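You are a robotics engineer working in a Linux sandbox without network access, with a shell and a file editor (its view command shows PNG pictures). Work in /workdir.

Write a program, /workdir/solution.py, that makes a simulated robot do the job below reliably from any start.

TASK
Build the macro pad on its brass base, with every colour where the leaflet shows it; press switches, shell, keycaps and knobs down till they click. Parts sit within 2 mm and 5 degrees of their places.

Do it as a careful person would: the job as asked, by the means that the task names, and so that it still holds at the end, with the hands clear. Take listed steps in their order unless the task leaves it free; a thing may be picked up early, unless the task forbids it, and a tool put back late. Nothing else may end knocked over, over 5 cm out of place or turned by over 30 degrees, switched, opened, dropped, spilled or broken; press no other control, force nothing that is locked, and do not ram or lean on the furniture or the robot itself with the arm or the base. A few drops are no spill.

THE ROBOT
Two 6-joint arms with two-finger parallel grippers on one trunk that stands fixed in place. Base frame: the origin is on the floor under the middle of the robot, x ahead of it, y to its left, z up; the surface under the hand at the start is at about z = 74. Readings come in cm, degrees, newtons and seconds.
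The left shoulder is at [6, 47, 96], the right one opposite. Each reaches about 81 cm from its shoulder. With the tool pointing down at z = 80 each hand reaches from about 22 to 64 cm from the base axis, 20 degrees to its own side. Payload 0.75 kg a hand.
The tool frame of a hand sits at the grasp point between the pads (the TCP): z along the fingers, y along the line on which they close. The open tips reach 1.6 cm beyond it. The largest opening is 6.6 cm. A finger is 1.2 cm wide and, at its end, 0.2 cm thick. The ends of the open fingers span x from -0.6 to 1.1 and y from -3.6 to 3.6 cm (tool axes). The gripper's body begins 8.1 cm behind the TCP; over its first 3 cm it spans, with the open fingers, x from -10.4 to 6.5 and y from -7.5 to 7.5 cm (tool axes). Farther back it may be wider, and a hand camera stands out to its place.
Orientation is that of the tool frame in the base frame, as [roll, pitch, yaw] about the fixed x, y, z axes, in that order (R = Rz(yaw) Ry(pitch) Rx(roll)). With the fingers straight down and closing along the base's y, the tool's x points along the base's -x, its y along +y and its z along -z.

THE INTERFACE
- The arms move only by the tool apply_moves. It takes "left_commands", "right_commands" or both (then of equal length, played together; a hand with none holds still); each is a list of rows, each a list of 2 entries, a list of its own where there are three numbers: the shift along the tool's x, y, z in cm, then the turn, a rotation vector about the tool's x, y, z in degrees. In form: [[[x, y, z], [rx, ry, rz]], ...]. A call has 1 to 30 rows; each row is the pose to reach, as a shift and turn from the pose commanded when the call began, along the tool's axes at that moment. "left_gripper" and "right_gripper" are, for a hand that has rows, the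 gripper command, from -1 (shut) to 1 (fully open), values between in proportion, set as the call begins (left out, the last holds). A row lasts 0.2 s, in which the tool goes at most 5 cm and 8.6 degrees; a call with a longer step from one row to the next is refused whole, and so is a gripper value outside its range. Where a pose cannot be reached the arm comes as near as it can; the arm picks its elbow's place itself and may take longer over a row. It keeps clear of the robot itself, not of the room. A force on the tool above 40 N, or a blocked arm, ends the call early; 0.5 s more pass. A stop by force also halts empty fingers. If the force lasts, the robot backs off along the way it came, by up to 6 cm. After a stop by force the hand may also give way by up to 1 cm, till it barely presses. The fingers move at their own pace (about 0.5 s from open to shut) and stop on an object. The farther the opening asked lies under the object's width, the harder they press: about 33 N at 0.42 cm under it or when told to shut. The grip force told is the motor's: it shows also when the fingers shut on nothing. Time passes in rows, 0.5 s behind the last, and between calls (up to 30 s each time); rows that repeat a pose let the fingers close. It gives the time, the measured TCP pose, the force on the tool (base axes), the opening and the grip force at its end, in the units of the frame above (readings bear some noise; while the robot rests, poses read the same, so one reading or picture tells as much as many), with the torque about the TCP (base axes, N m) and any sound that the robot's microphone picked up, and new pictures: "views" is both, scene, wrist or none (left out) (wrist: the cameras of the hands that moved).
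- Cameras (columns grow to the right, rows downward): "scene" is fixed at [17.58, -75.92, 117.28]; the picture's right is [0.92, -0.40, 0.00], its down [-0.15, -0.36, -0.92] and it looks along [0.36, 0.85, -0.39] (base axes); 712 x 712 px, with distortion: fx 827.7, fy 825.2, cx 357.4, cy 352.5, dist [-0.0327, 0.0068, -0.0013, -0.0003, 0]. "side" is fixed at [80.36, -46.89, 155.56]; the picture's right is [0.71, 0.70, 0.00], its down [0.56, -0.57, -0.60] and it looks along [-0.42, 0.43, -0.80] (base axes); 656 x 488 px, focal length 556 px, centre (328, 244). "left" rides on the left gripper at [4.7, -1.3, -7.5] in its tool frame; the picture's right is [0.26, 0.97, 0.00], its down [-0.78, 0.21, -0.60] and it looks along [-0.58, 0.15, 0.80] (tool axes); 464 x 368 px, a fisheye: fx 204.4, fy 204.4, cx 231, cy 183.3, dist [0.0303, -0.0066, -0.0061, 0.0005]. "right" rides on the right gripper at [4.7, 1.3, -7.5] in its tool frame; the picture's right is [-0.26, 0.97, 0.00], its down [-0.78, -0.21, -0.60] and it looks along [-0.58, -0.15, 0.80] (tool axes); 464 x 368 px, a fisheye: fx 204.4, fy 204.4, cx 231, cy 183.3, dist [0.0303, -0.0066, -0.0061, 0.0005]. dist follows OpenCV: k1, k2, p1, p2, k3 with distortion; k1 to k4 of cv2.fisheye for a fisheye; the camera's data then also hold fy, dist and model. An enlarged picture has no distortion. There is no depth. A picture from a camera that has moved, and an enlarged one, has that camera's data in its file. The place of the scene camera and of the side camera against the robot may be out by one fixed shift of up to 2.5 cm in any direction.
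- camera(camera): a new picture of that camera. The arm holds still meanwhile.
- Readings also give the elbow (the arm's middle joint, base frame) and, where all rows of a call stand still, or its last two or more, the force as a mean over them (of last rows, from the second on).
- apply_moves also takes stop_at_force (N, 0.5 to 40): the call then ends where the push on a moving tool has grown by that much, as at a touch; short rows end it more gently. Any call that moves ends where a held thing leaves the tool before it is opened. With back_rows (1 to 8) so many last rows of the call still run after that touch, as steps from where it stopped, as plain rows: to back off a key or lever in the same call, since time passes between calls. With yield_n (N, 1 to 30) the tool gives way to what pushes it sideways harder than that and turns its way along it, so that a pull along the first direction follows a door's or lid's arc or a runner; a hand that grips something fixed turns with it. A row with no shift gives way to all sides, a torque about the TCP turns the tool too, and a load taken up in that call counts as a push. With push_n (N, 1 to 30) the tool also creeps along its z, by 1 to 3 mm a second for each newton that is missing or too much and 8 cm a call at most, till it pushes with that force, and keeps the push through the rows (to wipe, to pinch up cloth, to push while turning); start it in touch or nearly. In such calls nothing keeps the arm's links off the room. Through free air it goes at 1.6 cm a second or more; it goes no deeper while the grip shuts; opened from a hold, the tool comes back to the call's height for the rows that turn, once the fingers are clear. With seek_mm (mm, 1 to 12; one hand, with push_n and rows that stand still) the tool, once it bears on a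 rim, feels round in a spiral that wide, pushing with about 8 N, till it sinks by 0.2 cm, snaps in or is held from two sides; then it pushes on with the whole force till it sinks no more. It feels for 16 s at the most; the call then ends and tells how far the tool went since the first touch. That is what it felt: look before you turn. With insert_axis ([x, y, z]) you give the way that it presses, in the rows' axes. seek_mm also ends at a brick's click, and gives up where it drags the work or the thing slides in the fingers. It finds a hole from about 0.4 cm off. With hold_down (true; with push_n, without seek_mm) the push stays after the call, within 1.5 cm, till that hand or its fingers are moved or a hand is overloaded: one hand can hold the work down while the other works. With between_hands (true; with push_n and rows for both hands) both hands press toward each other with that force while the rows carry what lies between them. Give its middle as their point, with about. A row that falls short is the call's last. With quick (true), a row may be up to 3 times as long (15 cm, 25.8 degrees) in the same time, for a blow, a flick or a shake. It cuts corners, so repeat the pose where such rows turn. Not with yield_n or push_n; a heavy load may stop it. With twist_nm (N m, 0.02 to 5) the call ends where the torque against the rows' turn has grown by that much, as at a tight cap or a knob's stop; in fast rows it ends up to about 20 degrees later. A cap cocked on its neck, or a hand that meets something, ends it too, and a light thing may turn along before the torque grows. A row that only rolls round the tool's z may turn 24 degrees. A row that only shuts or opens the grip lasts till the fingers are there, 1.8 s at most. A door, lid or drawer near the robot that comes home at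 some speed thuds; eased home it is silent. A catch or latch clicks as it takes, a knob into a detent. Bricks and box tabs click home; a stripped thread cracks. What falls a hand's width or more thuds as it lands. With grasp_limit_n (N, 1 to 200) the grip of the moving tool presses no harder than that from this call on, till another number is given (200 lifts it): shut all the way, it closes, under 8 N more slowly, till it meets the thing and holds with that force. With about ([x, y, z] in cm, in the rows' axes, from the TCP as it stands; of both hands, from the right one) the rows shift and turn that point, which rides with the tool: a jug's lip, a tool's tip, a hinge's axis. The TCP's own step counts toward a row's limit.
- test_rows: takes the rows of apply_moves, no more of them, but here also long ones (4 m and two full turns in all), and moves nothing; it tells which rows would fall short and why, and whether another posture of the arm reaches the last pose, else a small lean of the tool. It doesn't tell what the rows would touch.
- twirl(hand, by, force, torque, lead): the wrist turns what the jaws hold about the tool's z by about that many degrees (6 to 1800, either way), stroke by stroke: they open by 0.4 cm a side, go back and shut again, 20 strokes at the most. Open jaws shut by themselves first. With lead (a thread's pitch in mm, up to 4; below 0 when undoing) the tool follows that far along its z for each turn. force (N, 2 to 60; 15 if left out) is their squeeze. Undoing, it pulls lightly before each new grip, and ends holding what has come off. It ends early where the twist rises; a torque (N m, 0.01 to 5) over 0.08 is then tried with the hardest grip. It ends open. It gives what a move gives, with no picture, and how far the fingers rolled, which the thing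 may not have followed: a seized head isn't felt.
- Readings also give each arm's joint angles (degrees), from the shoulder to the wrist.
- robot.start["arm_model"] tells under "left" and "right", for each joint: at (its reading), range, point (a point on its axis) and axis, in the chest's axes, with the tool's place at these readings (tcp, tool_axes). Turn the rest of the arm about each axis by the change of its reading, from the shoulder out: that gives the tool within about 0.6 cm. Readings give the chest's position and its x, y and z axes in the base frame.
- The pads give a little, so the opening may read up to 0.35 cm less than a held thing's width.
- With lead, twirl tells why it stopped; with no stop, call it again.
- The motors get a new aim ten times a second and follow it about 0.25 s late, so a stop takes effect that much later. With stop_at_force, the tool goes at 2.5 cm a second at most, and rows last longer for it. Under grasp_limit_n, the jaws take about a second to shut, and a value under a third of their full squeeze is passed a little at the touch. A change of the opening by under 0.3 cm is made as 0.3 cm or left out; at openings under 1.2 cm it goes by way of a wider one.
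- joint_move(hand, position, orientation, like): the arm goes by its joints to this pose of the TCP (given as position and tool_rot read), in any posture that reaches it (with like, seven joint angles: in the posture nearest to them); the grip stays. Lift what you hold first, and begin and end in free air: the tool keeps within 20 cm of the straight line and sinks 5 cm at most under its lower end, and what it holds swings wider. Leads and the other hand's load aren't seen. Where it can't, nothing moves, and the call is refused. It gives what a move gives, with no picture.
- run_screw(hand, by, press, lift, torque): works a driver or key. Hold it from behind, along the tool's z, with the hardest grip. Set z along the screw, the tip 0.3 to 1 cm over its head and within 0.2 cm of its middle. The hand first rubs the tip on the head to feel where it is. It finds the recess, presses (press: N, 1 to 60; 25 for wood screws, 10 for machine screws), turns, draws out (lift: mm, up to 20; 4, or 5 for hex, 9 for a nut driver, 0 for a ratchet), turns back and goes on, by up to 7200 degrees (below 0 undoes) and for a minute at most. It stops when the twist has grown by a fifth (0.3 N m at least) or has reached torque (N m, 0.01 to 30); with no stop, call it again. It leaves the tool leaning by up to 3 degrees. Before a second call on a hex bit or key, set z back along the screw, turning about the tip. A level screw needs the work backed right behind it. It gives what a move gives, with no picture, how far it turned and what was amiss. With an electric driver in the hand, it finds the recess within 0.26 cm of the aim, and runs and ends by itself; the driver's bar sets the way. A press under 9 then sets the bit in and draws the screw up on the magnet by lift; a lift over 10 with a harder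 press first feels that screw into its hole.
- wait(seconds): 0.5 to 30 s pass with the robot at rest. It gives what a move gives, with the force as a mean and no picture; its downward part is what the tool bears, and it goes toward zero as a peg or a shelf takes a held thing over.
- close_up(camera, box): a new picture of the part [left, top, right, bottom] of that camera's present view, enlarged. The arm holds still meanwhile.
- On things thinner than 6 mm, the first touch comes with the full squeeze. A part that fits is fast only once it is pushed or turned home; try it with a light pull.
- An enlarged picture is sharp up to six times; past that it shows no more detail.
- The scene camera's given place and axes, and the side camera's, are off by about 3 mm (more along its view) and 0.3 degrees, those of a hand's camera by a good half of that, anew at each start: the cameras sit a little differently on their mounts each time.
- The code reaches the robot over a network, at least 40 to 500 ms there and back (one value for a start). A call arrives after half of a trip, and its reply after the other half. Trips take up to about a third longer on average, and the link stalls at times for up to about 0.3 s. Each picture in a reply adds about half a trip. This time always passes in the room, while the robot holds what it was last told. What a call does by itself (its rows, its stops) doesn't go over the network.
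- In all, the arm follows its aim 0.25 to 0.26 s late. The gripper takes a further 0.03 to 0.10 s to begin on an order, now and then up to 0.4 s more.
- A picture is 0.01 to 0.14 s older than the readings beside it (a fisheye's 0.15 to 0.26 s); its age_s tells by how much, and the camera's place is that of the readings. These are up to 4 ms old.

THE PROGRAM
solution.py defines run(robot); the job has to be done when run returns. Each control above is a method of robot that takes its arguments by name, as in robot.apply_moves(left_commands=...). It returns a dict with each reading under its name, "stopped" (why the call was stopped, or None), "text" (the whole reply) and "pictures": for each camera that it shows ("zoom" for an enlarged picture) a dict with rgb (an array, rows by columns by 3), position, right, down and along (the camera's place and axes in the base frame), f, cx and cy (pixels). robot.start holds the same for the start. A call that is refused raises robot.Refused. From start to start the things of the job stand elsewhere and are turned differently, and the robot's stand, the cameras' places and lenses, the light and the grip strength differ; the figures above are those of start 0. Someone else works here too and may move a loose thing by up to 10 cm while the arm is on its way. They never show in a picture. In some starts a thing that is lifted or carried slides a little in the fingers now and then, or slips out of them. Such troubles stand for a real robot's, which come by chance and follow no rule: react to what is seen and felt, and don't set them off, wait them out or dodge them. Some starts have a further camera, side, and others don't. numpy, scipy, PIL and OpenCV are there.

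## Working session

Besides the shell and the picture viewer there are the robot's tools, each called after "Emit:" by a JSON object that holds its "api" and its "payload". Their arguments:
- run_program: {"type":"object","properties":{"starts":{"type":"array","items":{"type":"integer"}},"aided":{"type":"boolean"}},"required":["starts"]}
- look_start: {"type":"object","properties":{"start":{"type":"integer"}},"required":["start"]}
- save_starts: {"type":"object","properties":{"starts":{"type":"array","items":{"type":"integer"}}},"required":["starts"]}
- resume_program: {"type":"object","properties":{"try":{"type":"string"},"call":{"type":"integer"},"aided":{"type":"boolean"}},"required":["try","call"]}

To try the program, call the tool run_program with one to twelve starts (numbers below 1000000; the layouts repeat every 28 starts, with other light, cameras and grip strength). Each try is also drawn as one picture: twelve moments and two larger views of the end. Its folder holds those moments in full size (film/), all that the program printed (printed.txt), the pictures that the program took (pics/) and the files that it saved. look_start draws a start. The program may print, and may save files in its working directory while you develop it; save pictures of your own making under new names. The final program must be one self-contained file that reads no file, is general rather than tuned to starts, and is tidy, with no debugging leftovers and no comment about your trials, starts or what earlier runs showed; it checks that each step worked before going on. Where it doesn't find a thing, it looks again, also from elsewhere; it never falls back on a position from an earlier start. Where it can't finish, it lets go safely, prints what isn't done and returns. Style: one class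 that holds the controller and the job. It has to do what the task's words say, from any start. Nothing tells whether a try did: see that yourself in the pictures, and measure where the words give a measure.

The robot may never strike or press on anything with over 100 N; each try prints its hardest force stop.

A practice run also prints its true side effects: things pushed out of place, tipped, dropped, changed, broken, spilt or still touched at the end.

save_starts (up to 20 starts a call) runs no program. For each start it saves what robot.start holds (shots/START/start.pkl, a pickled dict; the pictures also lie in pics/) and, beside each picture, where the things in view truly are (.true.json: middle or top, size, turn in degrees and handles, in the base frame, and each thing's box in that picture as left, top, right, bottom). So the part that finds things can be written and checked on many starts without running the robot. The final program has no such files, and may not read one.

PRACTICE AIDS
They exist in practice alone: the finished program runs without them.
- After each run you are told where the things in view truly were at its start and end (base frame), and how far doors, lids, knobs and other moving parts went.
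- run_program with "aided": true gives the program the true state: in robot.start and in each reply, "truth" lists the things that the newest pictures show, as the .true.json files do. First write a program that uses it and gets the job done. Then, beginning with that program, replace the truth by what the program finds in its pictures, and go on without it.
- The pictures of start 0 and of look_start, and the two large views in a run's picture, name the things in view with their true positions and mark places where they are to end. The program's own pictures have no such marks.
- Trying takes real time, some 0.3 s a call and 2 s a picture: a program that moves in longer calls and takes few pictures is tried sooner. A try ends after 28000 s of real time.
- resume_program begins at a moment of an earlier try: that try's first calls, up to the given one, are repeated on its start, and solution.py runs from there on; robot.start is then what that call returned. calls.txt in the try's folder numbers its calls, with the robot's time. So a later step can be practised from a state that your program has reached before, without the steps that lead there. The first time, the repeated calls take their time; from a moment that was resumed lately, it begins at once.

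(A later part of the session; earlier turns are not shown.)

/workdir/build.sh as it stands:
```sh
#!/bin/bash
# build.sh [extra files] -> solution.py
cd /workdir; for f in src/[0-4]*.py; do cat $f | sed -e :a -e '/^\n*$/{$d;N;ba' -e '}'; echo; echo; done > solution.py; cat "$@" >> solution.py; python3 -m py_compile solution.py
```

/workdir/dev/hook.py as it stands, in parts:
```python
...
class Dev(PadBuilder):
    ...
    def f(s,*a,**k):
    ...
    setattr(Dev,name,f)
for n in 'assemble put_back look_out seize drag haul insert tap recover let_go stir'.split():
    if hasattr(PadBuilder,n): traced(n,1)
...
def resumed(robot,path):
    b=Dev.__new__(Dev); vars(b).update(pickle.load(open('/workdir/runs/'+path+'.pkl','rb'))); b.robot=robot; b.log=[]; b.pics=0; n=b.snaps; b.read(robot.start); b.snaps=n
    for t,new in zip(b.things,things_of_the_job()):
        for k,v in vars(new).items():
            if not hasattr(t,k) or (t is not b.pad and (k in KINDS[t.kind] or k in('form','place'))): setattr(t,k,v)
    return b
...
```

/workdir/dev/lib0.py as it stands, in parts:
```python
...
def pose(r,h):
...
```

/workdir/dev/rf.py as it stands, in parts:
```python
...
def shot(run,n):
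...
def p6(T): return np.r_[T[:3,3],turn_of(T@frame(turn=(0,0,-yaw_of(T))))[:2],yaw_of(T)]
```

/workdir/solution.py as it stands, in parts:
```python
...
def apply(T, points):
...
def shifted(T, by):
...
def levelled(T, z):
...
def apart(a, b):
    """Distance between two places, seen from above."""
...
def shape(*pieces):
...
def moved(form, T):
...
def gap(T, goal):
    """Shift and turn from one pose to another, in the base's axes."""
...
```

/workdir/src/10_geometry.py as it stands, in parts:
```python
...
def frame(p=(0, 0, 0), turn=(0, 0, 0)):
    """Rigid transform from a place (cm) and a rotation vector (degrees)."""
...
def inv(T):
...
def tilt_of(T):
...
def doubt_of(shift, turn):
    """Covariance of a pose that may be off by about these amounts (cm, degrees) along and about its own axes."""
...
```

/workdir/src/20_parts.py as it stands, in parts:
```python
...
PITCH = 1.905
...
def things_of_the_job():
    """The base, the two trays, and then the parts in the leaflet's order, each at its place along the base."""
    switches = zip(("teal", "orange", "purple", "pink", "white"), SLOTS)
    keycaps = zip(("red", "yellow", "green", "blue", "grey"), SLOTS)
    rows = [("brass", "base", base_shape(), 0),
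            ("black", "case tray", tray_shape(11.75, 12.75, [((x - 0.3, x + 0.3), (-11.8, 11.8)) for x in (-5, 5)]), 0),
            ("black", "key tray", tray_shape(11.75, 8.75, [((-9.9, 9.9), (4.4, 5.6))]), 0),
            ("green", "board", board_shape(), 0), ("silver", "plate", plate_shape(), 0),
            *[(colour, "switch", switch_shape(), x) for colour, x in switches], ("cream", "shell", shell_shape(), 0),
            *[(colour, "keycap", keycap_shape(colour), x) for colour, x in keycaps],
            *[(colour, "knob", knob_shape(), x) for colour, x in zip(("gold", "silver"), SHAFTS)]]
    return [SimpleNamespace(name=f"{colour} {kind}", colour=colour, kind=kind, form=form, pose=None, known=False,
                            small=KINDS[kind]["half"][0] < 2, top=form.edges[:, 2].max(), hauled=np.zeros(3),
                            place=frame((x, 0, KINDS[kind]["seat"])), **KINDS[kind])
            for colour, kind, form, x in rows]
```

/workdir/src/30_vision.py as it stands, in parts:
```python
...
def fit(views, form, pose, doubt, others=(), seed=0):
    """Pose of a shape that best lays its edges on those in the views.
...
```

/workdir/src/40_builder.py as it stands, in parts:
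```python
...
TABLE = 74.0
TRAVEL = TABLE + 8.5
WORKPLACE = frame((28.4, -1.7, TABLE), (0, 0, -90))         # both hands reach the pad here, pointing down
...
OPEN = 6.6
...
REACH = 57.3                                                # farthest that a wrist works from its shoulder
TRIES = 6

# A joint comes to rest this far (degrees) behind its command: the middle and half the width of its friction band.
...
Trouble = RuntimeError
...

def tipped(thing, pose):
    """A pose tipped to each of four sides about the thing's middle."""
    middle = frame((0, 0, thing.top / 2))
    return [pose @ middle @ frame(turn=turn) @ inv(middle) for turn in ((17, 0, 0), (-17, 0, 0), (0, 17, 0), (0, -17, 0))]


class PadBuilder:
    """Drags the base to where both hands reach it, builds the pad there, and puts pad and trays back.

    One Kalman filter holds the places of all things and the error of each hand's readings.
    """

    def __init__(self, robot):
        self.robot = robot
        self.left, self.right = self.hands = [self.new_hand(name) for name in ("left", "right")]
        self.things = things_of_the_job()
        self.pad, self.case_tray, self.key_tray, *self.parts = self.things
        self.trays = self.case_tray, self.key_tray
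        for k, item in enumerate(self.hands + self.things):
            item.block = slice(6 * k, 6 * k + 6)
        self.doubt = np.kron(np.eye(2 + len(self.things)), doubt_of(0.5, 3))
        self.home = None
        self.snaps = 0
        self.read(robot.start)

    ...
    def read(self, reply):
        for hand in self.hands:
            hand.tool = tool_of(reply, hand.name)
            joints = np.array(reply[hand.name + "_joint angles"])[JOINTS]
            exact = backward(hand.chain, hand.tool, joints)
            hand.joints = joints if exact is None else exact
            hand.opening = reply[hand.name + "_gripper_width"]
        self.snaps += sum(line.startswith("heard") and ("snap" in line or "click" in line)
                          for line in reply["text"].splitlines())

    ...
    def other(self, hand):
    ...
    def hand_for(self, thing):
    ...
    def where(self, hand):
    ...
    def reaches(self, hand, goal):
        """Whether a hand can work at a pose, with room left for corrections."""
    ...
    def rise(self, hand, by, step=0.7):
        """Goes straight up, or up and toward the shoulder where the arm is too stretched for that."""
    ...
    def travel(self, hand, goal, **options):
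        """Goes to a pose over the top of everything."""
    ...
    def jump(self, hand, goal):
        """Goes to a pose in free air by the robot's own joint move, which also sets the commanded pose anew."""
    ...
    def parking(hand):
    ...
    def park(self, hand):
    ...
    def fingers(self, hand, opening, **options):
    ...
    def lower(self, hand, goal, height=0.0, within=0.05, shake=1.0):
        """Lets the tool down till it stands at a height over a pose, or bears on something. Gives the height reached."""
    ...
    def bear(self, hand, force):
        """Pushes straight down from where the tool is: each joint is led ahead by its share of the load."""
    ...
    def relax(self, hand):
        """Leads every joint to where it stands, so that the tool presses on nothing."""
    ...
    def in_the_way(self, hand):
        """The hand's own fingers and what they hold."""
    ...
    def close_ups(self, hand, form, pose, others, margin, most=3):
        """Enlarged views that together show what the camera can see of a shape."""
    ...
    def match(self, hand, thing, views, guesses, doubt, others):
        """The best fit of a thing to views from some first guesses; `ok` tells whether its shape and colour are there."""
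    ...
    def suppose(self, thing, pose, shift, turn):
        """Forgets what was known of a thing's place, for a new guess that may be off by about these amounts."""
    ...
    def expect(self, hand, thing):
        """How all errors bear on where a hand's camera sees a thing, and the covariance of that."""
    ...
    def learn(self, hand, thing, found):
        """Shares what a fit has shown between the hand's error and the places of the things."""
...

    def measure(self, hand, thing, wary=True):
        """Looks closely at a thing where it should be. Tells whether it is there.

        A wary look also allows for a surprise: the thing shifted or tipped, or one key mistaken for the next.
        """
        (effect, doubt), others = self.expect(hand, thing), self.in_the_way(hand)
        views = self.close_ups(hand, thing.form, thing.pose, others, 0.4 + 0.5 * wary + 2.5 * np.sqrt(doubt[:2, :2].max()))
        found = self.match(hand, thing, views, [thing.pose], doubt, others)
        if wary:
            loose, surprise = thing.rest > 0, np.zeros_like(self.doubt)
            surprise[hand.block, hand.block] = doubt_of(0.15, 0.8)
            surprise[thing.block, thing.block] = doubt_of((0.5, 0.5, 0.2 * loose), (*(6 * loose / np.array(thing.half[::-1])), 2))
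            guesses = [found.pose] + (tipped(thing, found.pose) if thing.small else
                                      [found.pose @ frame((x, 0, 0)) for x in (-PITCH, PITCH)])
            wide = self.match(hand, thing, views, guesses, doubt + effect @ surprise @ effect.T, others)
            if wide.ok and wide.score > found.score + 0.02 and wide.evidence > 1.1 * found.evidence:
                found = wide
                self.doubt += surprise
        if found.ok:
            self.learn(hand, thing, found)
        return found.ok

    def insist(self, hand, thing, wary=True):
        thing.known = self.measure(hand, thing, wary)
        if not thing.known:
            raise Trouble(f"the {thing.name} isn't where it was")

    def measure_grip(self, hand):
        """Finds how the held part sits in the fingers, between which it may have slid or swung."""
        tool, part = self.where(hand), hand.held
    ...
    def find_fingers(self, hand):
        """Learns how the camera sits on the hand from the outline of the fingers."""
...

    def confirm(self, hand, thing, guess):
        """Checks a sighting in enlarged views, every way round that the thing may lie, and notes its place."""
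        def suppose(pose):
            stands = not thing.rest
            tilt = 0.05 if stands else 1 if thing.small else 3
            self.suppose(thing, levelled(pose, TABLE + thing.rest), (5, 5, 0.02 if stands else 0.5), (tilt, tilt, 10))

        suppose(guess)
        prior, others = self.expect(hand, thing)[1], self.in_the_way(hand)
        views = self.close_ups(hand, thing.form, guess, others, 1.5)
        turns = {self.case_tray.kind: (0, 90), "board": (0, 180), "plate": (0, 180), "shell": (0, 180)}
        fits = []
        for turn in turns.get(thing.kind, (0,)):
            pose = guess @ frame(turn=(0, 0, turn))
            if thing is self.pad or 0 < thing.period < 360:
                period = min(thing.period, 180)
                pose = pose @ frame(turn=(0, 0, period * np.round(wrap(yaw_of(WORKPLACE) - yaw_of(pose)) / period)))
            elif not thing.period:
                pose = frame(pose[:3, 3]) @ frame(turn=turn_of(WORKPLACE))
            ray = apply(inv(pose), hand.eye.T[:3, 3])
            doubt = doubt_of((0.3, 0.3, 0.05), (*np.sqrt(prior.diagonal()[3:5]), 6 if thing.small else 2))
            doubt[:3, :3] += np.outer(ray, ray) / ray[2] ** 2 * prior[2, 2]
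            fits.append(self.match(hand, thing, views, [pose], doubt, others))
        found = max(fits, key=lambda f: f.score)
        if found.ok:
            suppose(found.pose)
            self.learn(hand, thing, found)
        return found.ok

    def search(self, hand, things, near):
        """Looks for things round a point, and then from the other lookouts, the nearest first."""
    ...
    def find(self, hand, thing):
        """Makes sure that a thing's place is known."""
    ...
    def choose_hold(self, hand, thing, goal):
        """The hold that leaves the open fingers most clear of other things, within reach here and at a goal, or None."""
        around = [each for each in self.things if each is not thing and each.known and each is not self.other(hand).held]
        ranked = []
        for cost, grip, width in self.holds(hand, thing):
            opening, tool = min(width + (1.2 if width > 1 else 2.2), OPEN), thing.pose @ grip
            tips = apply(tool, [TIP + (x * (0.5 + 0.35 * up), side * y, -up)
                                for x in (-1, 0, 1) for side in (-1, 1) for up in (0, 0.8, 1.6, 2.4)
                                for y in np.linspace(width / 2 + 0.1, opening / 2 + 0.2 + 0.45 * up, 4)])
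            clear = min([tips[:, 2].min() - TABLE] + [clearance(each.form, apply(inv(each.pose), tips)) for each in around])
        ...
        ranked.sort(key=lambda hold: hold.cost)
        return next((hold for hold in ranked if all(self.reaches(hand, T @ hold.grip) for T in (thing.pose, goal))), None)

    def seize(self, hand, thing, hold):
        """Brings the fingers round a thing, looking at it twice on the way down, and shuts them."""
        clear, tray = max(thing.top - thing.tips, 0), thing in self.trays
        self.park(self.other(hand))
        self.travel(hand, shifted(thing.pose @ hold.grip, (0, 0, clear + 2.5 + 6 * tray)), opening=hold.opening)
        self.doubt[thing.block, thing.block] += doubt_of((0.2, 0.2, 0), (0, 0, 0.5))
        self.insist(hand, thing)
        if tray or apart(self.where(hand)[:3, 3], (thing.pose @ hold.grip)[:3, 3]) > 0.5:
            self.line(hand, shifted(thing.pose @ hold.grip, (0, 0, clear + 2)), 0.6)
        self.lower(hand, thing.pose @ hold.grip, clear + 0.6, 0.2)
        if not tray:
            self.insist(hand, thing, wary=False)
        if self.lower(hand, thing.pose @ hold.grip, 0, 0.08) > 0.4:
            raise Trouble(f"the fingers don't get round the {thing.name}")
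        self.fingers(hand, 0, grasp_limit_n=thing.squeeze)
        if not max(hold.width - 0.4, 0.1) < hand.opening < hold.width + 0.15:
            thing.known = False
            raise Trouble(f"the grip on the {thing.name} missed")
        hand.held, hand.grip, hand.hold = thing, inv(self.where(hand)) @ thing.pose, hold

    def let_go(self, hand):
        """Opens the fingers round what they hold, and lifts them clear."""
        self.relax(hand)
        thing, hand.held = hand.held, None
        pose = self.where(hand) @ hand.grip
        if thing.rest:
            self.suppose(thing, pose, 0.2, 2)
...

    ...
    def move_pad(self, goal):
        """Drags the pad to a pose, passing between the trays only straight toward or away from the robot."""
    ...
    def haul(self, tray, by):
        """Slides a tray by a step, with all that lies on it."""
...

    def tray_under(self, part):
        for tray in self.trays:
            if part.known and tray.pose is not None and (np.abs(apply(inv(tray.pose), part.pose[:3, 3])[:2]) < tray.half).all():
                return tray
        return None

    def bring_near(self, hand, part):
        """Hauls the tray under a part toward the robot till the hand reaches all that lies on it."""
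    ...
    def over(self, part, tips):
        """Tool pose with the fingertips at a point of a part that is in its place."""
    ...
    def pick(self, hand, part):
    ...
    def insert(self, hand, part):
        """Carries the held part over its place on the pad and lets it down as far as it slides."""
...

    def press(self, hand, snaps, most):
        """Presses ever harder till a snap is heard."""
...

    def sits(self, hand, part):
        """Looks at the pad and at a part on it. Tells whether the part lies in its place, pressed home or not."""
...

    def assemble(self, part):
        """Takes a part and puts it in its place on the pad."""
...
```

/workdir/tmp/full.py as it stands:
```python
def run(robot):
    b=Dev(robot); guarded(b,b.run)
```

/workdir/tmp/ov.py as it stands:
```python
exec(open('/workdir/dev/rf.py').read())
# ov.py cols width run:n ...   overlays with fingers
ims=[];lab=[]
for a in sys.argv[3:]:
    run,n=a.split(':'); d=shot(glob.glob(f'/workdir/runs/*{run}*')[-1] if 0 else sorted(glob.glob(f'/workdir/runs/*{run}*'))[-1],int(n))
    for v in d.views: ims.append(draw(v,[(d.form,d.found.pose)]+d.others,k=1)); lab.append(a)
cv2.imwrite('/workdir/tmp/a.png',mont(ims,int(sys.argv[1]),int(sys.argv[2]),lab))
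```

View /workdir/start0/pics/000_side.png

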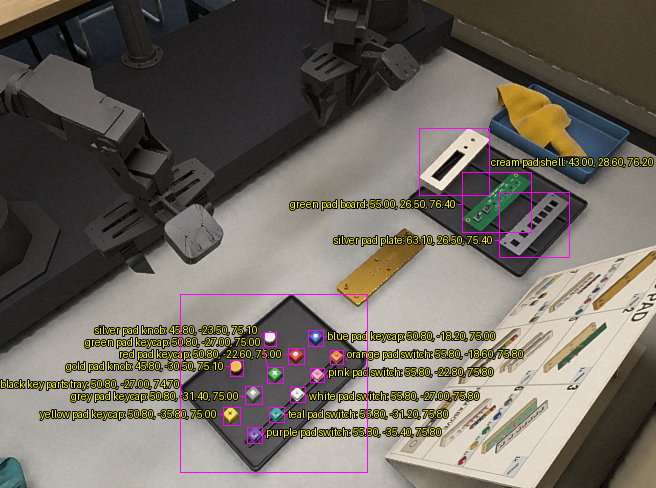

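View /workdir/tmp/a.png

```text
read_image /workdir/tmp/a.png failed: ret.returncode=1, ret.stderr=b'convert: the picture is 4140x4140 pixels; each side may be at most 4096\n'
```

```bash
cd /workdir && python3 - <<'E'
exec(open('/workdir/dev/rf.py').read())
for run,n in [('033_start149',130),('033_start149',131),('033_start158',133),('033_start164',108),('033_start164',110),('033_start140',99)]:
    d=shot(run,n); print(run,n,d.true, p6(d.found.pose))
E
```

```text
033_start149 130 {'name': 'purple pad switch', 'centre': [28.7, 0.5, 76.6], 'size': [1.6, 1.6, 1.8], 'yaw': -90.0, 'tilt': 21, 'foot_top_z': [75.5, 77.7]} [ 29.05   0.72  75.85   1.82   0.59 -89.08]
033_start149 131 {'name': 'purple pad switch', 'centre': [28.7, 0.5, 76.6], 'size': [1.6, 1.6, 1.8], 'yaw': -90.0, 'tilt': 21, 'foot_top_z': [75.5, 77.7]} [ 29.01   0.63  76.12  -1.41  -0.25 -90.04]
033_start158 133 {'name': 'purple pad switch', 'centre': [28.7, 0.2, 76.6], 'size': [1.6, 1.6, 1.8], 'yaw': -90.0, 'tilt': 20, 'foot_top_z': [75.5, 77.7]} [ 28.73   0.39  76.19  -0.24  -0.53 -89.98]
033_start164 108 {'name': 'teal pad switch', 'centre': [29.2, 5.0, 76.6], 'size': [1.6, 1.6, 1.8], 'yaw': -90.0, 'tilt': 20, 'foot_top_z': [75.5, 77.7]} [ 28.72   4.95  75.73  -1.03   6.66 -90.23]
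033_start164 110 {'name': 'teal pad switch', 'centre': [29.2, 5.0, 76.6], 'size': [1.6, 1.6, 1.8], 'yaw': -90.0, 'tilt': 20, 'foot_top_z': [75.5, 77.7]} [ 28.75   4.89  75.75  -0.63   7.56 -90.08]
033_start140 99 {'name': 'teal pad switch', 'centre': [28.2, 4.0, 76.3], 'size': [1.6, 1.6, 1.8], 'yaw': -82.0, 'tilt': 0, 'foot_top_z': [75.4, 77.2]} [ 28.33   4.66  75.64  -1.04  -0.67 -83.75]
```

```bash
cd /workdir && python3 tmp/ov.py 3 460 033_start149:130 033_start149:131 033_start158:133 033_start164:108 033_start164:110 033_start140:99; cat mont.py
```

```text
#!/usr/bin/env python3
"""mont.py out cols width files..."""
import sys,cv2,numpy as np,os
def mont(ims,cols,w,labels=None):
    ims=[cv2.resize(i,(w,int(i.shape[0]*w/i.shape[1])),interpolation=cv2.INTER_AREA if i.shape[1]>w else cv2.INTER_CUBIC) for i in ims]
    h=max(i.shape[0] for i in ims); rows=-(-len(ims)//cols)
    o=np.zeros((rows*h,cols*w,3),np.uint8)
    for k,i in enumerate(ims):
        o[k//cols*h:k//cols*h+i.shape[0],k%cols*w:k%cols*w+w]=i
        if labels: cv2.putText(o,labels[k],(k%cols*w+3,k//cols*h+14),0,.45,(0,255,255),1)
    return o
if __name__=='__main__':
    fs=[f for f in sys.argv[4:] if os.path.exists(f)]
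    if os.path.exists(sys.argv[1]): os.remove(sys.argv[1])
    cv2.imwrite(sys.argv[1],mont([cv2.imread(f) for f in fs],int(sys.argv[2]),int(sys.argv[3]),[os.path.basename(f)[:-4] for f in fs]))
```

View /workdir/tmp/a.png

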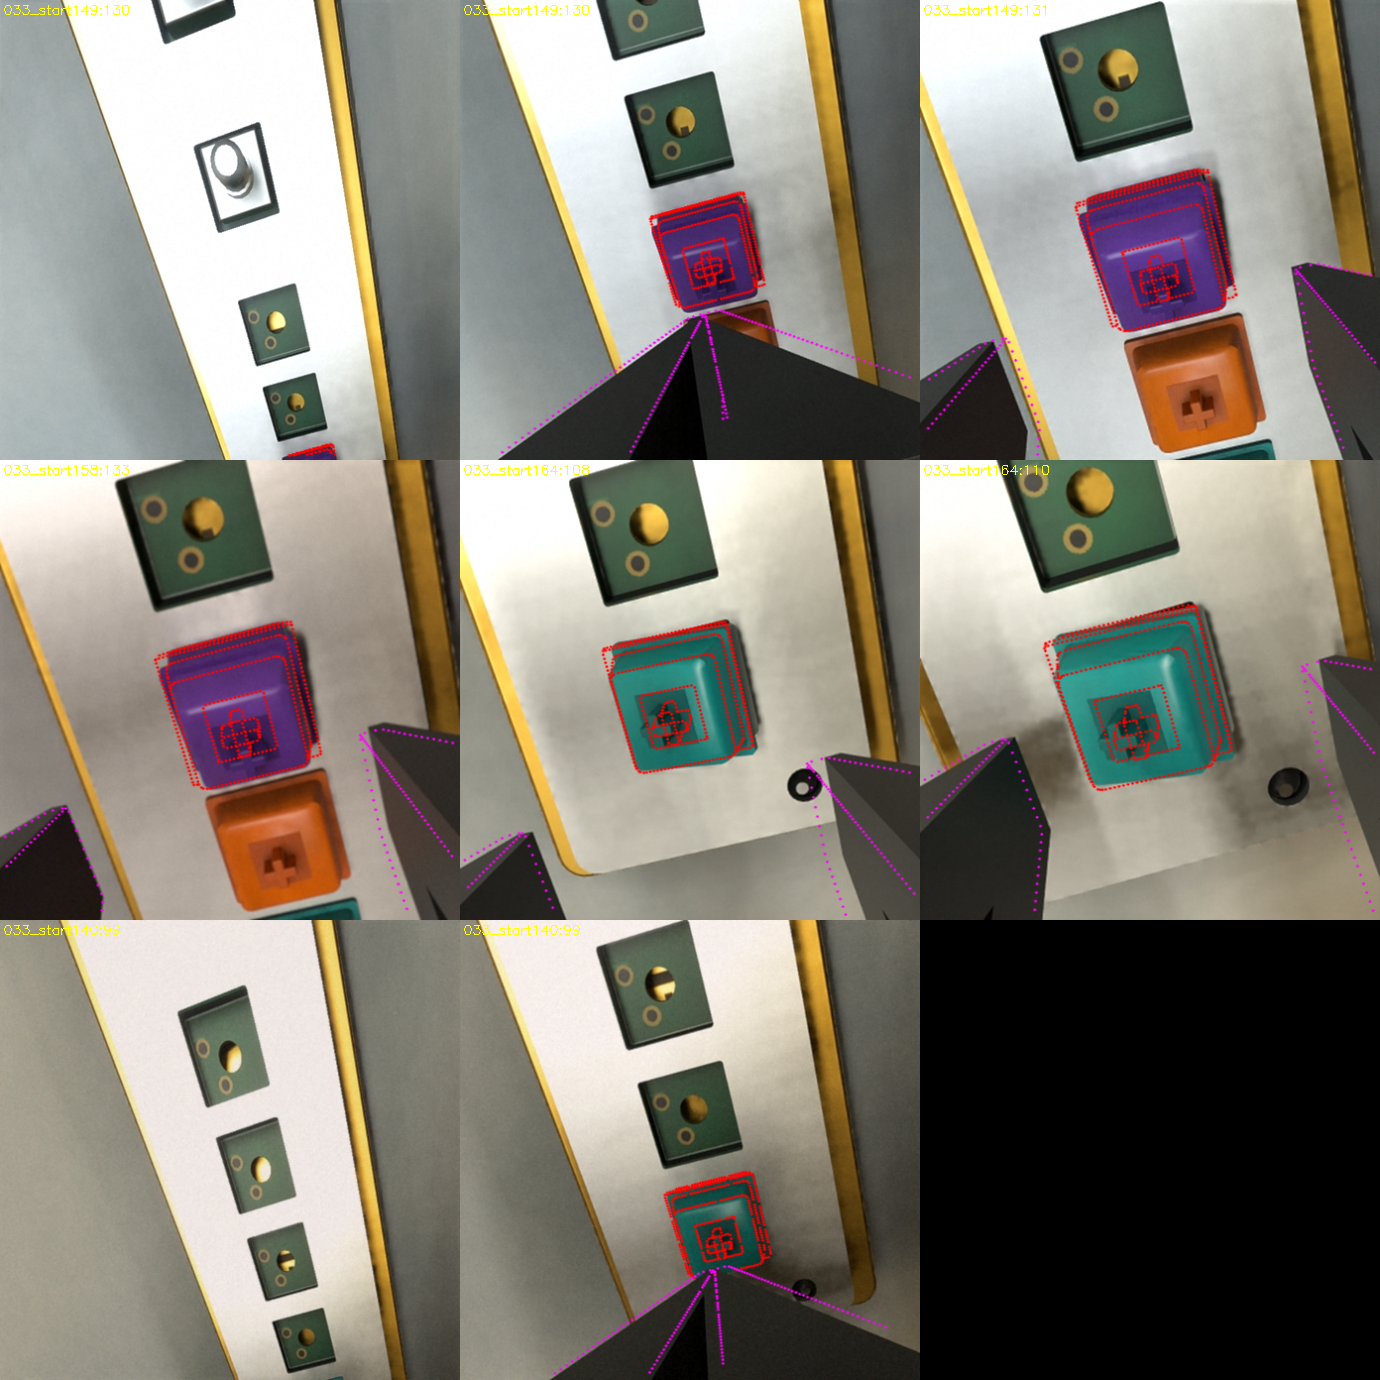

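```bash
cd /workdir && cat > tmp/r9.py <<'E'
exec(open('/workdir/dev/rf.py').read()); exec(open('/workdir/src/40_builder.py').read())
def tp(thing,pose,a):
    m=frame((0,0,thing.top/2)); return [pose@m@frame(turn=t)@inv(m) for t in ((a,0,0),(-a,0,0),(0,a,0),(0,-a,0))]
for run,n in [('033_start149',130),('033_start149',131),('033_start158',133),('033_start164',108),('033_start164',110),('033_start140',99)]:
    d=shot(run,n)
    print(run,n,'prior',p6(d.pose),'found',p6(d.found.pose),np.sqrt(d.doubt.diagonal()))
    for sh,an in ((.5,7.7),(.25,4),(.15,3)):
      for nm,base in (('f',d.found.pose),('p',d.pose)):
        fs=[fit(d.views,d.form,g,doubt_of(sh,(an,an,2)),d.others) for g in tp(d.thing,base,20)]
        print('   ',sh,an,nm,[f'{f.score:.2f} e{f.evidence:.0f} t{tilt_of(f.pose):.0f}' for f in fs])
E
python3 tmp/r9.py
```

```text
033_start149 130 prior [ 29.03   0.73  75.7    0.13   0.42 -90.07] found [ 29.05   0.72  75.85   1.82   0.59 -89.08] [0.1 0.1 0.2 1.5 1.5 1.5]
    0.5 7.7 f ['0.25 e-1 t20', '0.21 e-17 t22', '0.31 e26 t10', '0.40 e58 t3']
    0.5 7.7 p ['0.25 e-0 t20', '0.24 e-4 t22', '0.38 e56 t12', '0.40 e58 t3']
    0.25 4 f ['0.24 e-6 t19', '0.30 e22 t20', '0.40 e45 t17', '0.56 e106 t21']
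    0.25 4 p ['0.31 e27 t17', '0.36 e43 t10', '0.40 e46 t17', '0.55 e101 t21']
    0.15 3 f ['0.32 e26 t16', '0.34 e37 t17', '0.43 e52 t15', '0.56 e105 t21']
    0.15 3 p ['0.34 e35 t15', '0.35 e41 t17', '0.42 e50 t14', '0.55 e100 t21']
033_start149 131 prior [ 28.95   0.62  75.97  -0.65   0.22 -90.23] found [ 29.01   0.63  76.12  -1.41  -0.25 -90.04] [0.37 0.36 0.21 2.02 2.02 2.13]
    0.5 7.7 f ['0.19 e-23 t17', '0.27 e12 t9', '0.34 e49 t33', '0.26 e5 t7']
    0.5 7.7 p ['0.31 e28 t3', '0.28 e13 t9', '0.32 e35 t27', '0.29 e18 t10']
    0.25 4 f ['0.26 e3 t16', '0.30 e27 t9', '0.36 e53 t11', '0.53 e123 t21']
    0.25 4 p ['0.26 e5 t16', '0.30 e26 t10', '0.36 e54 t11', '0.53 e121 t21']
    0.15 3 f ['0.23 e-9 t16', '0.24 e-5 t18', '0.36 e47 t17', '0.53 e123 t21']
    0.15 3 p ['0.23 e-10 t18', '0.24 e-6 t19', '0.36 e47 t17', '0.53 e121 t21']
033_start158 133 prior [ 28.82   0.45  76.06   0.07   0.   -89.39] found [ 28.73   0.39  76.19  -0.24  -0.53 -89.98] [0.34 0.33 0.21 2.02 2.02 2.12]
    0.5 7.7 f ['0.33 e42 t2', '0.31 e32 t1', '0.31 e32 t32', '0.27 e8 t29']
    0.5 7.7 p ['0.18 e-32 t22', '0.31 e30 t0', '0.32 e28 t16', '0.31 e31 t1']
    0.25 4 f ['0.25 e-0 t16', '0.27 e11 t10', '0.31 e26 t18', '0.50 e109 t21']
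    0.25 4 p ['0.25 e1 t16', '0.27 e11 t10', '0.31 e26 t18', '0.49 e107 t21']
    0.15 3 f ['0.22 e-15 t16', '0.27 e9 t18', '0.31 e27 t17', '0.49 e107 t21']
    0.15 3 p ['0.22 e-17 t17', '0.27 e8 t18', '0.31 e27 t17', '0.49 e109 t21']
033_start164 108 prior [ 28.74   5.03  75.98  -0.22   0.1  -89.6 ] found [ 28.72   4.95  75.73  -1.03   6.66 -90.23] [0.35 0.35 0.21 2.02 2.03 2.17]
    0.5 7.7 f ['0.33 e36 t1', '0.56 e146 t22', '0.28 e13 t17', '0.42 e77 t12']
    0.5 7.7 p ['0.19 e-29 t1', '0.56 e145 t22', '0.28 e13 t23', '0.41 e73 t12']
    0.25 4 f ['0.29 e20 t17', '0.56 e145 t22', '0.32 e33 t17', '0.43 e85 t11']
    0.25 4 p ['0.29 e20 t18', '0.56 e146 t22', '0.29 e17 t18', '0.42 e83 t11']
    0.15 3 f ['0.30 e24 t17', '0.57 e150 t22', '0.32 e32 t17', '0.26 e4 t18']
    0.15 3 p ['0.30 e24 t18', '0.56 e146 t22', '0.29 e16 t18', '0.33 e36 t15']
033_start164 110 prior [ 28.73   4.98  75.75  -1.     6.51 -90.16] found [ 28.75   4.89  75.75  -0.63   7.56 -90.08] [0.06 0.06 0.07 0.56 0.5  0.42]
    0.5 7.7 f ['0.32 e38 t10', '0.62 e210 t22', '0.29 e19 t25', '0.40 e82 t14']
    0.5 7.7 p ['0.27 e11 t23', '0.62 e210 t22', '0.25 e-0 t34', '0.62 e208 t22']
    0.25 4 f ['0.29 e21 t13', '0.62 e209 t22', '0.34 e49 t29', '0.50 e143 t18']
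    0.25 4 p ['0.29 e21 t13', '0.62 e209 t22', '0.34 e49 t29', '0.26 e3 t20']
    0.15 3 f ['0.29 e22 t13', '0.62 e209 t22', '0.28 e16 t23', '0.27 e8 t22']
    0.15 3 p ['0.29 e21 t13', '0.62 e209 t22', '0.28 e15 t23', '0.32 e36 t16']
033_start140 99 prior [ 28.29   4.68  75.65  -0.11   0.72 -83.18] found [ 28.33   4.66  75.64  -1.04  -0.67 -83.75] [0.1 0.1 0.2 1.5 1.5 1.5]
    0.5 7.7 f ['0.34 e32 t6', '0.55 e95 t1', '0.31 e20 t21', '0.40 e63 t3']
    0.5 7.7 p ['0.35 e37 t6', '0.54 e95 t1', '0.40 e42 t31', '0.55 e96 t1']
    0.25 4 f ['0.39 e42 t18', '0.54 e94 t2', '0.44 e55 t24', '0.37 e50 t12']
    0.25 4 p ['0.38 e42 t18', '0.45 e60 t6', '0.44 e56 t24', '0.54 e93 t1']
    0.15 3 f ['0.38 e41 t18', '0.43 e53 t9', '0.44 e56 t16', '0.36 e35 t18']
    0.15 3 p ['0.38 e42 t18', '0.42 e51 t10', '0.44 e56 t24', '0.40 e47 t13']
```

```bash
cd /workdir && cp -r src src_033b && python3 - <<'E'
p='src/40_builder.py'; s=open(p).read()
def rep(a,b,n=1):
    global s
    assert s.count(a)>=1,a
    s=s.replace(a,b) if n==0 else s.replace(a,b,n)
rep(s[s.index('def tipped('):s.index('class PadBuilder')], '''def tipped(thing, pose, turn):
    """A pose turned about the thing's middle."""
    middle = frame((0, 0, thing.top / 2))
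    return pose @ middle @ frame(turn=turn) @ inv(middle)


def stance(thing):
    """The pose that a thing takes between the fingers: they set a small one upright if it leans toward either."""
    return tipped(thing, thing.pose, (-thing.small * np.degrees(np.arcsin(thing.pose[2, 1])), 0, 0))


def covers(thing, p):
    """Whether a place lies within a thing's outline, seen from above."""
    return thing.pose is not None and (np.abs(apply(inv(thing.pose), (p[0], p[1], TABLE))[:2]) < thing.half).all()


''')
rep("        self.snaps = 0\n","        self.clicked = False\n")
rep('''        self.snaps += sum(line.startswith("heard") and ("snap" in line or "click" in line)
                          for line in reply["text"].splitlines())''','''        self.clicked |= any(line.startswith("heard") and ("snap" in line or "click" in line)
                            for line in reply["text"].splitlines())''')
rep(s[s.index('    def measure(self'):s.index('    def insist(')], '''    def measure(self, hand, thing, wary=True):
        """Looks closely at a thing where it should be. Tells whether it is there.

        A wary look also allows for a surprise: the thing shifted or tipped, or one key mistaken for the next.
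        """
        (effect, doubt), others = self.expect(hand, thing), self.in_the_way(hand)
        margin = 0.4 + 0.5 * wary + 2.5 * np.sqrt(doubt[:2, :2].max())
        views = self.close_ups(hand, thing.form, thing.pose, others, margin)
        found = self.match(hand, thing, views, [thing.pose], doubt, others)
        if wary and thing.small:
            guesses = [tipped(thing, found.pose, turn) for turn in TIPPINGS]
            wide = self.match(hand, thing, views, guesses, doubt_of(0.25, (4, 4, 2)), others)
            if better(wide, found):
                found = wide
                self.suppose(thing, found.pose, 5, 30)
        elif wary:
            loose, surprise = thing.rest > 0, np.zeros_like(self.doubt)
            surprise[hand.block, hand.block] = doubt_of(0.15, 0.8)
            surprise[thing.block, thing.block] = doubt_of((0.5, 0.5, 0.2 * loose), (3 * loose, 0.7 * loose, 2))
            guesses = [found.pose @ frame((x, 0, 0)) for x in (0, -PITCH, PITCH)]
            wide = self.match(hand, thing, views, guesses, doubt + effect @ surprise @ effect.T, others)
            if better(wide, found):
                found = wide
                self.doubt += surprise
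        if found.ok:
            self.learn(hand, thing, found)
        return found.ok

''')
rep('''def stance(''','''def better(fit_a, fit_b):
    return fit_a.ok and fit_a.score > fit_b.score + 0.02 and fit_a.evidence > 1.04 * fit_b.evidence


def stance(''')
rep("TRIES = 6\n","TIPPINGS = [(0, 0, 0), (20, 0, 0), (-20, 0, 0), (0, 20, 0), (0, -20, 0)]\nTRIES = 6\n")
rep('''            self.suppose(thing, levelled(pose, TABLE + thing.rest), (5, 5, 0.02 if stands else 0.5), (tilt, tilt, 10))

        suppose(guess)
''','''            self.suppose(thing, levelled(pose, guess[2, 3]), (5, 5, 0.02 if stands else 0.5), (tilt, tilt, 10))

        ray = guess[:3, 3] - (self.where(hand) @ hand.mount)[:3, 3]
        guess = shifted(guess, ray / ray[2] * (TABLE + self.footing(thing, guess[:3, 3]) - guess[2, 3]))
        suppose(guess)
''')
rep('''    def confirm(self''','''    def footing(self, thing, p):
        """How high above the table a thing would lie at a place."""
        if thing.rest and covers(self.pad, p):
            return thing.seat
        on_tray = any(tray.pose is None or covers(tray, p) for tray in self.trays)
        return thing.rest if on_tray else min(thing.rest, 0.2)

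    def confirm(self''')
rep("min(width + (1.2 if width > 1 else 2.2), OPEN), thing.pose @ grip","min(width + (1.2 if width > 1 else 2.2), OPEN), stance(thing) @ grip")
rep("for T in (thing.pose, goal))), None)","for T in (stance(thing), goal))), None)")
rep(s[s.index('    def seize('):s.index('    def let_go(')], '''    def seize(self, hand, thing, hold):
        """Brings the fingers round a thing, looking at it twice on the way down, and shuts them."""
        def goal(height=0.0):
            return shifted(stance(thing) @ hold.grip, (0, 0, height))

        clear, tray = max(thing.top - thing.tips, 0), thing in self.trays
        self.park(self.other(hand))
        self.travel(hand, goal(clear + 2.5 + 6 * tray), opening=hold.opening)
        self.doubt[thing.block, thing.block] += doubt_of((0.2, 0.2, 0), (0, 0, 0.5))
        self.insist(hand, thing)
        if tray or apart(self.where(hand)[:3, 3], goal()[:3, 3]) > 0.5:
            self.line(hand, goal(clear + 2), 0.6)
        self.lower(hand, goal(), clear + 0.6, 0.2)
        if not tray:
            self.insist(hand, thing, wary=False)
        if self.lower(hand, goal(), 0, 0.08) > 0.4:
            raise Trouble(f"the fingers don't get round the {thing.name}")
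        self.fingers(hand, 0, grasp_limit_n=thing.squeeze)
        if not max(hold.width - 0.4, 0.1) < hand.opening < hold.width + 0.15:
            thing.known = False
            raise Trouble(f"the grip on the {thing.name} missed")
        hand.held, hand.grip, hand.hold = thing, inv(self.where(hand)) @ stance(thing), hold

''')
rep(s[s.index('    def tray_under('):s.index('    def bring_near(')], '''    def tray_under(self, part):
        return next((tray for tray in self.trays if part.known and covers(tray, part.pose[:3, 3])), None)

''')
rep(s[s.index('    def press('):s.index('    def sits(')], '''    def press(self, hand, most):
        """Presses ever harder till a click is heard."""
        for force in range(8, most + 1, 6):
            if not self.clicked:
                self.bear(hand, force)

    def tap(self, hand, part):
        """Presses a part that lies in its place with the shut fingertips."""
        goal = self.over(part, part.button)
        if np.linalg.norm(gap(self.where(hand), shifted(goal, (0, 0, 2)))[:3]) > 1:
            self.line(hand, shifted(goal, (0, 0, 2)), 0.6)
        self.fingers(hand, 0, grasp_limit_n=200)
        self.lower(hand, goal, 0.55)
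        self.lower(hand, goal, 0, 0.2)
        self.press(hand, 20)
        self.relax(hand)
        self.rise(hand, 3)

''')
s=s[:s.index('    def assemble(')]+'''    def lies_ready(self, hand, part):
        """Whether a part that isn't held lies in its place already."""
        self.find(hand, part)
        if apart(part.pose[:3, 3], (self.pad.pose @ part.place)[:3, 3]) > 1:
            return False
        self.travel(hand, self.over(part, (0, 0, part.top + 2)), opening=OPEN)
        return self.sits(hand, part)

    def lay(self, hand, part):
        """Takes a part and lays it in its place. It is pressed in the same go, unless the fingers are in its way."""
        if not hand.held:
            self.pick(hand, part)
        self.insert(hand, part)
        if part.kind != "switch":
            self.press(hand, 20 if part.button else 8)
        self.let_go(hand)
        if not self.sits(hand, part) and not self.clicked:
            raise Trouble(f"the {part.name} doesn't lie in its place")

    def assemble(self, part):
        """Puts a part in its place on the pad, and presses it till it clicks if it is one that does."""
        hand = self.hand_for(part)
        self.find(hand, self.pad)
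        if not all(self.reaches(self.hand_for(each), self.over(each, (0, 0, each.tips))) for each in self.parts):
            self.home = self.pad.pose if self.home is None else self.home
            self.move_pad(WORKPLACE)
        if not self.clicked and (hand.held or not self.lies_ready(hand, part)):
            self.lay(hand, part)
        if part.button and not self.clicked:
            self.tap(hand, part)
        if part.button and not self.clicked:
            raise Trouble(f"the {part.name} hasn't clicked")
        self.pad.form = shape(self.pad.form, moved(part.form, part.place))
        if not part.small:
            self.pad.colour, self.pad.face = part.colour, part.seat + part.face
        self.pad.top = max(self.pad.top, part.seat + part.top)
        self.parts.remove(part)
        part.known = self.clicked = False

    # ------------------------------------------------------------ the whole job

    def put_down(self, hand):
        """Lays the held part back where it was taken from."""
        part = hand.held
        goal = stance(part) @ inv(hand.grip)
        self.travel(hand, shifted(goal, (0, 0, 2.5)))
        self.lower(hand, goal, 0.8, 0.1)
        self.lower(hand, goal, 0, 0.2)
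        self.let_go(hand)
        part.known = False

    def recover(self, keep=False):
        """Gets both hands into free air after a mishap. A part that is still held is kept or laid back."""
        for hand in self.hands:
            thing = hand.held
            if thing and (self.clicked or not thing.rest or hand.opening < hand.hold.width - 0.4):
                self.let_go(hand)
                thing.known = False
            elif self.where(hand)[2, 3] < TRAVEL - 1:
                self.relax(hand)
                if not thing:
                    self.fingers(hand, min(hand.opening + 1, OPEN))
            if self.where(hand)[2, 3] < TRAVEL + 3:
                self.rise(hand, TRAVEL + 4 - self.where(hand)[2, 3])
                self.jump(hand, self.where(hand))
            if hand.held and not keep:
                self.put_down(hand)

    def persist(self, step, *arguments):
        """Tries a step till it works, with a fresh grip on every other try. Tells whether it did."""
        for attempt in range(TRIES):
            try:
                if attempt:
                    self.recover(keep=attempt % 2 == 1)
                step(*arguments)
                return True
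            except Trouble as trouble:
                print(f"Try {attempt + 1}: {trouble}.")
        if step != self.recover:
            self.persist(self.recover)
        return False

    def wake(self):
        """Brings each hand to its own side, the one that is farther over first."""
        for hand in sorted(self.hands, key=lambda hand: -hand.side * hand.tool[1, 3]):
            self.jump(hand, self.parking(hand))
            self.find_fingers(hand)

    def survey(self):
        self.find(self.left, self.pad)
        for tray in self.trays:
            hand = self.hand_for(tray)
            self.search(hand, [tray], self.pad.pose[:3, 3] + (0, 25 * hand.side, 0))
            near = (tray if tray.known else self.pad).pose[:3, 3]
            self.search(hand, [part for part in self.parts if self.hand_for(part) is hand], near)

    def put_back(self, thing):
        if thing is self.pad and self.home is not None:
            self.find(self.left, thing)
            if apart(thing.pose[:3, 3], self.home[:3, 3]) > 1.5:
                self.move_pad(self.home)
        elif np.linalg.norm(thing.hauled) > 1.5:
            self.haul(thing, -thing.hauled)

    def run(self):
        going = self.persist(self.wake) and self.persist(self.survey)
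        while going and self.parts:
            going = self.persist(self.assemble, self.parts[0])
        undone = [f"fitting the {part.name}" for part in self.parts]
        undone += [f"putting the {thing.name} back" for thing in (*self.trays, self.pad)
                   if not self.persist(self.put_back, thing)]
        for hand in self.hands:
            self.persist(self.park, hand)
        print("Not done: " + ", ".join(undone) + "." if undone else "The macro pad is built.")
'''
open(p,'w').write(s)
open('src/50_run.py','w').write('def run(robot):\n    PadBuilder(robot).run()\n')
E
sed -i 's/n=b.snaps; b.read(robot.start); b.snaps=n/b.clicked=False; b.read(robot.start); b.clicked=False/; s/insert tap recover let_go stir/insert tap recover let_go stir put_down lies_ready/' dev/hook.py
./build.sh dev/hook.py tmp/full.py && grep -n "snaps" solution.py; du -sh runs; df -h /workdir | tail -1
```

```text
4.1G	runs
/dev/vda        252G  5.7G   76G   7% /
```

```bash
cd /workdir && cat runs/03[23]*/log.txt | grep SOUND | sed -e 's/^ *SOUND [0-9]* //' -e 's/[0-9.-]\+/N/g' | sort | uniq -c; for r in runs/033*; do echo $r $(grep -c SOUND $r/log.txt); done; cat runs/03[23]*/log.txt | grep STOPPED | sed -e 's/^ *STOPPED [0-9]* //' -e 's/[0-9.-]\+/N/g' | sort | uniq -c
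```

```text
    102 heard: snap
runs/033_start140 13
runs/033_start141 5
runs/033_start142 13
runs/033_start145 13
runs/033_start147 0
runs/033_start149 2
runs/033_start150 13
runs/033_start152 13
runs/033_start154 2
runs/033_start158 2
runs/033_start164 0
runs/033_start166 13
      1 stopped in row N (left hand): the held thing left the tool; the commanded pose is now the measured one
      1 stopped in row N (right hand): the force on the tool passed its limit at N N (the readings are from after the stop); the commanded pose is now the measured one
```

```bash
cd /workdir && grep -n "held thing left" runs/03[23]*/log.txt | cut -c1-80; python3 - <<'E'
p='src/40_builder.py'; s=open(p).read()
def rep(a,b,n=1):
    global s
    assert s.count(a)>=1,a
    s=s.replace(a,b) if n==0 else s.replace(a,b,n)
rep("        self.clicked = False\n","        self.mating = None\n")
rep('''        self.clicked |= any(line.startswith("heard") and ("snap" in line or "click" in line)
                            for line in reply["text"].splitlines())''','''        sounds = " ".join(line for line in reply["text"].splitlines() if line.startswith("heard"))
        if self.mating and ("snap" in sounds or "click" in sounds):
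            self.mating.clicked = True''')
rep('''    def press(self, hand, most):''','''    def press(self, hand, part, most):''')
rep("self.press(hand, 20)","self.press(hand, part, 20)")
rep("self.press(hand, 20 if","self.press(hand, part, 20 if")
rep("        part.known = self.clicked = False\n","        part.known = False\n")
rep("thing and (self.clicked or","thing and (thing.clicked or")
rep("self.clicked","part.clicked",0)
rep("        self.insert(hand, part)\n","        self.mating = part\n        self.insert(hand, part)\n")
rep('''        goal = self.over(part, part.button)
''','''        self.mating, goal = part, self.over(part, part.button)
''')
open(p,'w').write(s)
p='src/20_parts.py'; s=open(p).read()
rep("hauled=np.zeros(3),","hauled=np.zeros(3), clicked=False,")
open(p,'w').write(s)
E
sed -i 's/b.clicked=False; b.read(robot.start); b.clicked=False/b.mating=None; b.read(robot.start)/' dev/hook.py; ./build.sh dev/hook.py tmp/full.py; grep -n "clicked\|mating" solution.py | cut -c1-130
```

```text
runs/033_start149/log.txt:89:   STOPPED 106 stopped in row 5 (left hand): the he
runs/033_start149/log.txt:90:    [106] TROUBLE in insert: stopped in row 5 (left
325:                            small=KINDS[kind]["half"][0] < 2, top=form.edges[:, 2].max(), hauled=np.zeros(3), clicked=False,
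742:        self.mating = None
763:        if self.mating and ("snap" in sounds or "click" in sounds):
764:            self.mating.clicked = True
1337:            if not part.clicked:
1342:        self.mating, goal = part, self.over(part, part.button)
1377:        self.mating = part
1382:        if not self.sits(hand, part) and not part.clicked:
1392:        if not part.clicked and (hand.held or not self.lies_ready(hand, part)):
1394:        if part.button and not part.clicked:
1396:        if part.button and not part.clicked:
1397:            raise Trouble(f"the {part.name} hasn't clicked")
1421:            if thing and (thing.clicked or not thing.rest or hand.opening < hand.hold.width - 0.4):
1563:    b=Dev.__new__(Dev); vars(b).update(pickle.load(open('/workdir/runs/'+path+'.pkl','rb'))); b.robot=robot; b.log=[]; b.pics
```

```bash
cd /workdir && sed -n 78,125p runs/033_start149/log.txt | sed -e 's/^ *//' -e 's/  */ /g' -e 's/\[ /[/g' -e 's/ \]/]/g' | cut -c1-190
```

```text
grip 4.07 [1.7 -0.7 3.9]
[90] v38 measure_grip green board [55.06 41.68 78.13 -0.02 -0.4 -89.31] d [0.11 0.03 -0.01 0.03 -0.03 -0.12] 0.69 n689 0.5s 
[90] > insert left green board
[95] v39 measure_grip green board [25.06 -1.23 78.02 0.97 0.33 -89.1] d [-0. -0. -0.01 -0.01 0.11 0.03] 0.76 n687 0.1s 
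[97] v40 measure brass base [29. -1.48 74.2 -0.41 -0.32 -89.24] d [0.05 0.03 0.2 -0.4 -0.32 -0.11] 0.74 n416 0.2s 
[97] v41 measure brass base [29. -1.48 74.2 -0.41 -0.36 -89.25] d [0.04 0.03 0.2 -0.41 -0.36 -0.11] 0.74 n418 0.2s 
err [0.25 0.6 0.01 0.71] tilt 0.0/0 hand [0.06 -0.03 -0.21 1.42 -1.59 -2.23]
[100] v42 measure_grip green board [28.87 -1.16 77.1 1.1 0.2 -89.19] d [0. -0. 0. 0. -0.08 -0.03] 0.77 n692 0.2s 
[102] v43 measure brass base [28.95 -1.56 74.02 -0.19 -0.11 -89.4] d [-0.01 -0.06 0.01 -0.19 -0.11 -0.11] 0.59 n281 0.3s 
[102] v44 measure brass base [29.28 -2.27 74.05 -0.37 0.84 -89.75] d [0.33 -0.77 0.05 -0.36 0.83 -0.46] 0.81 n75 0.1s 
err [0.6 -0.06 0.01 0.15] tilt 0.0/0 hand [0.01 0.04 -0.26 2.3 -1.62 -2.34]
STOPPED 106 stopped in row 5 (left hand): the held thing left the tool; the commanded pose is now the measured one
[106] TROUBLE in insert: stopped in row 5 (left hand): the held thing left the tool; the commanded pose is now the measured one
[106] > recover left
[106] > let_go left
[111] > recover right
== assemble green board: call 111 t 174
[111] > assemble green board
[111] > look_out left [29.33 -2.29 74.]
[114] v45 confirm green board [29.94 -2.33 75.42 0.26 0.65 93.89] d [-0.14 0.21 0.22 0.25 0.66 -1.05] 0.54 n544 0.3s NO
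[114] v46 confirm green board [29.95 -2.33 75.39 -0.07 0.06 -86.16] d [-0.14 0.21 0.19 -0.07 0.06 -1.1] 0.76 n512 0.1s 
err [0.05 0.58 -0.13 -0.15] tilt 0.1/0 hand [0.01 0.04 -0.28 2.32 -1.59 -2.33]
[114] > seize left green board hold [0. 0. 0. 0. 0. 180.] cost -0.15
[118] v47 measure green board [30.14 -2.3 75.45 0.2 -0.26 -85.8] d [0.19 0.02 0.08 0.24 -0.31 0.35] 0.75 n765 0.2s 
[118] v48 measure green board [30.14 -2.3 75.45 0.2 -0.28 -85.8] d [0.19 0.02 0.08 0.24 -0.33 0.35] 0.74 n765 0.2s 
err [0.25 0.56 -0.11 0.23] tilt 0.5/0 hand [-0. 0.03 -0.34 2.45 -1.92 -2.28]
[121] lower 3 (np.float64(3.3000000000000003), 0.2) [-0.01 -0.05 3.33 0.34 0.16 -0.07] [-0.3 0.7 1.2] 5.4
[123] v49 measure green board [30.14 -2.34 75.43 0.03 -0.48 -85.64] d [-0.01 -0. 0.04 0.07 0.02 0.13] 0.73 n769 0.1s 
[123] v50 measure green board [30.14 -2.34 75.43 0.04 -0.47 -85.64] d [-0.01 -0. 0.04 0.09 0.03 0.13] 0.73 n769 0.2s 
err [0.25 0.56 -0.11 0.31] tilt 0.4/0 hand [0.02 0.03 -0.37 2.34 -1.9 -2.29]
[130] lower 7 (0, 0.08) [-0.05 -0.06 -0.01 0.46 0.56 -0.15] [-2. 5.7 0.8] 5.4
grip 4.07 [-1. 0.8 1.7]
[134] v51 measure_grip green board [30.05 -2.11 77.94 0.62 0.03 -85.23] d [-0.04 0.05 -0. -0.03 0.25 0.23] 0.77 n687 0.2s 
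[134] > insert left green board
[139] v52 measure_grip green board [25.26 -2.1 78.56 0.67 0.25 -89.52] d [-0. -0. 0. 0.06 0.16 0.01] 0.74 n693 0.2s 
[141] v53 measure brass base [28.99 -1.45 73.95 0.12 -0.15 -89.47] d [-0.33 0.72 -0.06 0.12 -0.15 0.15] 0.74 n426 0.2s 
[141] v54 measure brass base [28.99 -1.44 73.93 0.06 -0.73 -89.51] d [-0.32 0.73 -0.07 0.06 -0.73 0.11] 0.74 n425 0.2s 
err [0.54 0.28 0.01 -0.61] tilt 0.0/0 hand [0.27 -0.24 -0.31 2.21 -2. -3.42]
[144] v55 measure_grip green board [29.22 -1.73 77.23 0.43 -0.29 -91.] d [0. -0. -0. -0.03 -0.13 -0.03] 0.77 n688 0.2s 
[146] v56 measure brass base [29.21 -1.81 73.96 -0.04 -0.44 -90.71] d [-0.03 0.01 -0.04 -0.03 -0.43 -0.1] 0.59 n285 0.3s 
[146] v57 measure brass base [29.2 -1.89 73.91 -0.08 -0.96 -90.65] d [-0.04 -0.07 -0.1 -0.07 -0.95 -0.05] 0.63 n288 0.4s 
err [0.53 0.26 0.01 -0.5] tilt 0.0/0 hand [0.32 -0.28 -0.27 1.87 -1.82 -3.24]
[153] lower 7 (0.9, 0.04) [-0.04 0.03 0.82 0.76 0.31 -0.1] [-1.1 2. -0.3] 4.07
[156] lower 3 (0.0, 0.2, 0.5) [-0.01 0. 0.06 0.65 0.21 0.19] [-1.6 3.3 1.8] 4.07
[157] bear 8 dz -0.09 [1.7 -5.4 17.1] 4.07
[157] > let_go left
[162] v58 sits brass base [29.21 -1.81 74. -0.12 -0.01 -90.53] d [-0.03 0.04 -0. -0.11 0. -0.03] 0.67 n1595 0.1s 
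[162] v59 sits green board [29.2 -1.81 75.51 -0.02 0.16 -90.54] d [-0. -0. 0.01 0.1 0.16 -0.01] 0.76 n806 0.1s 
```

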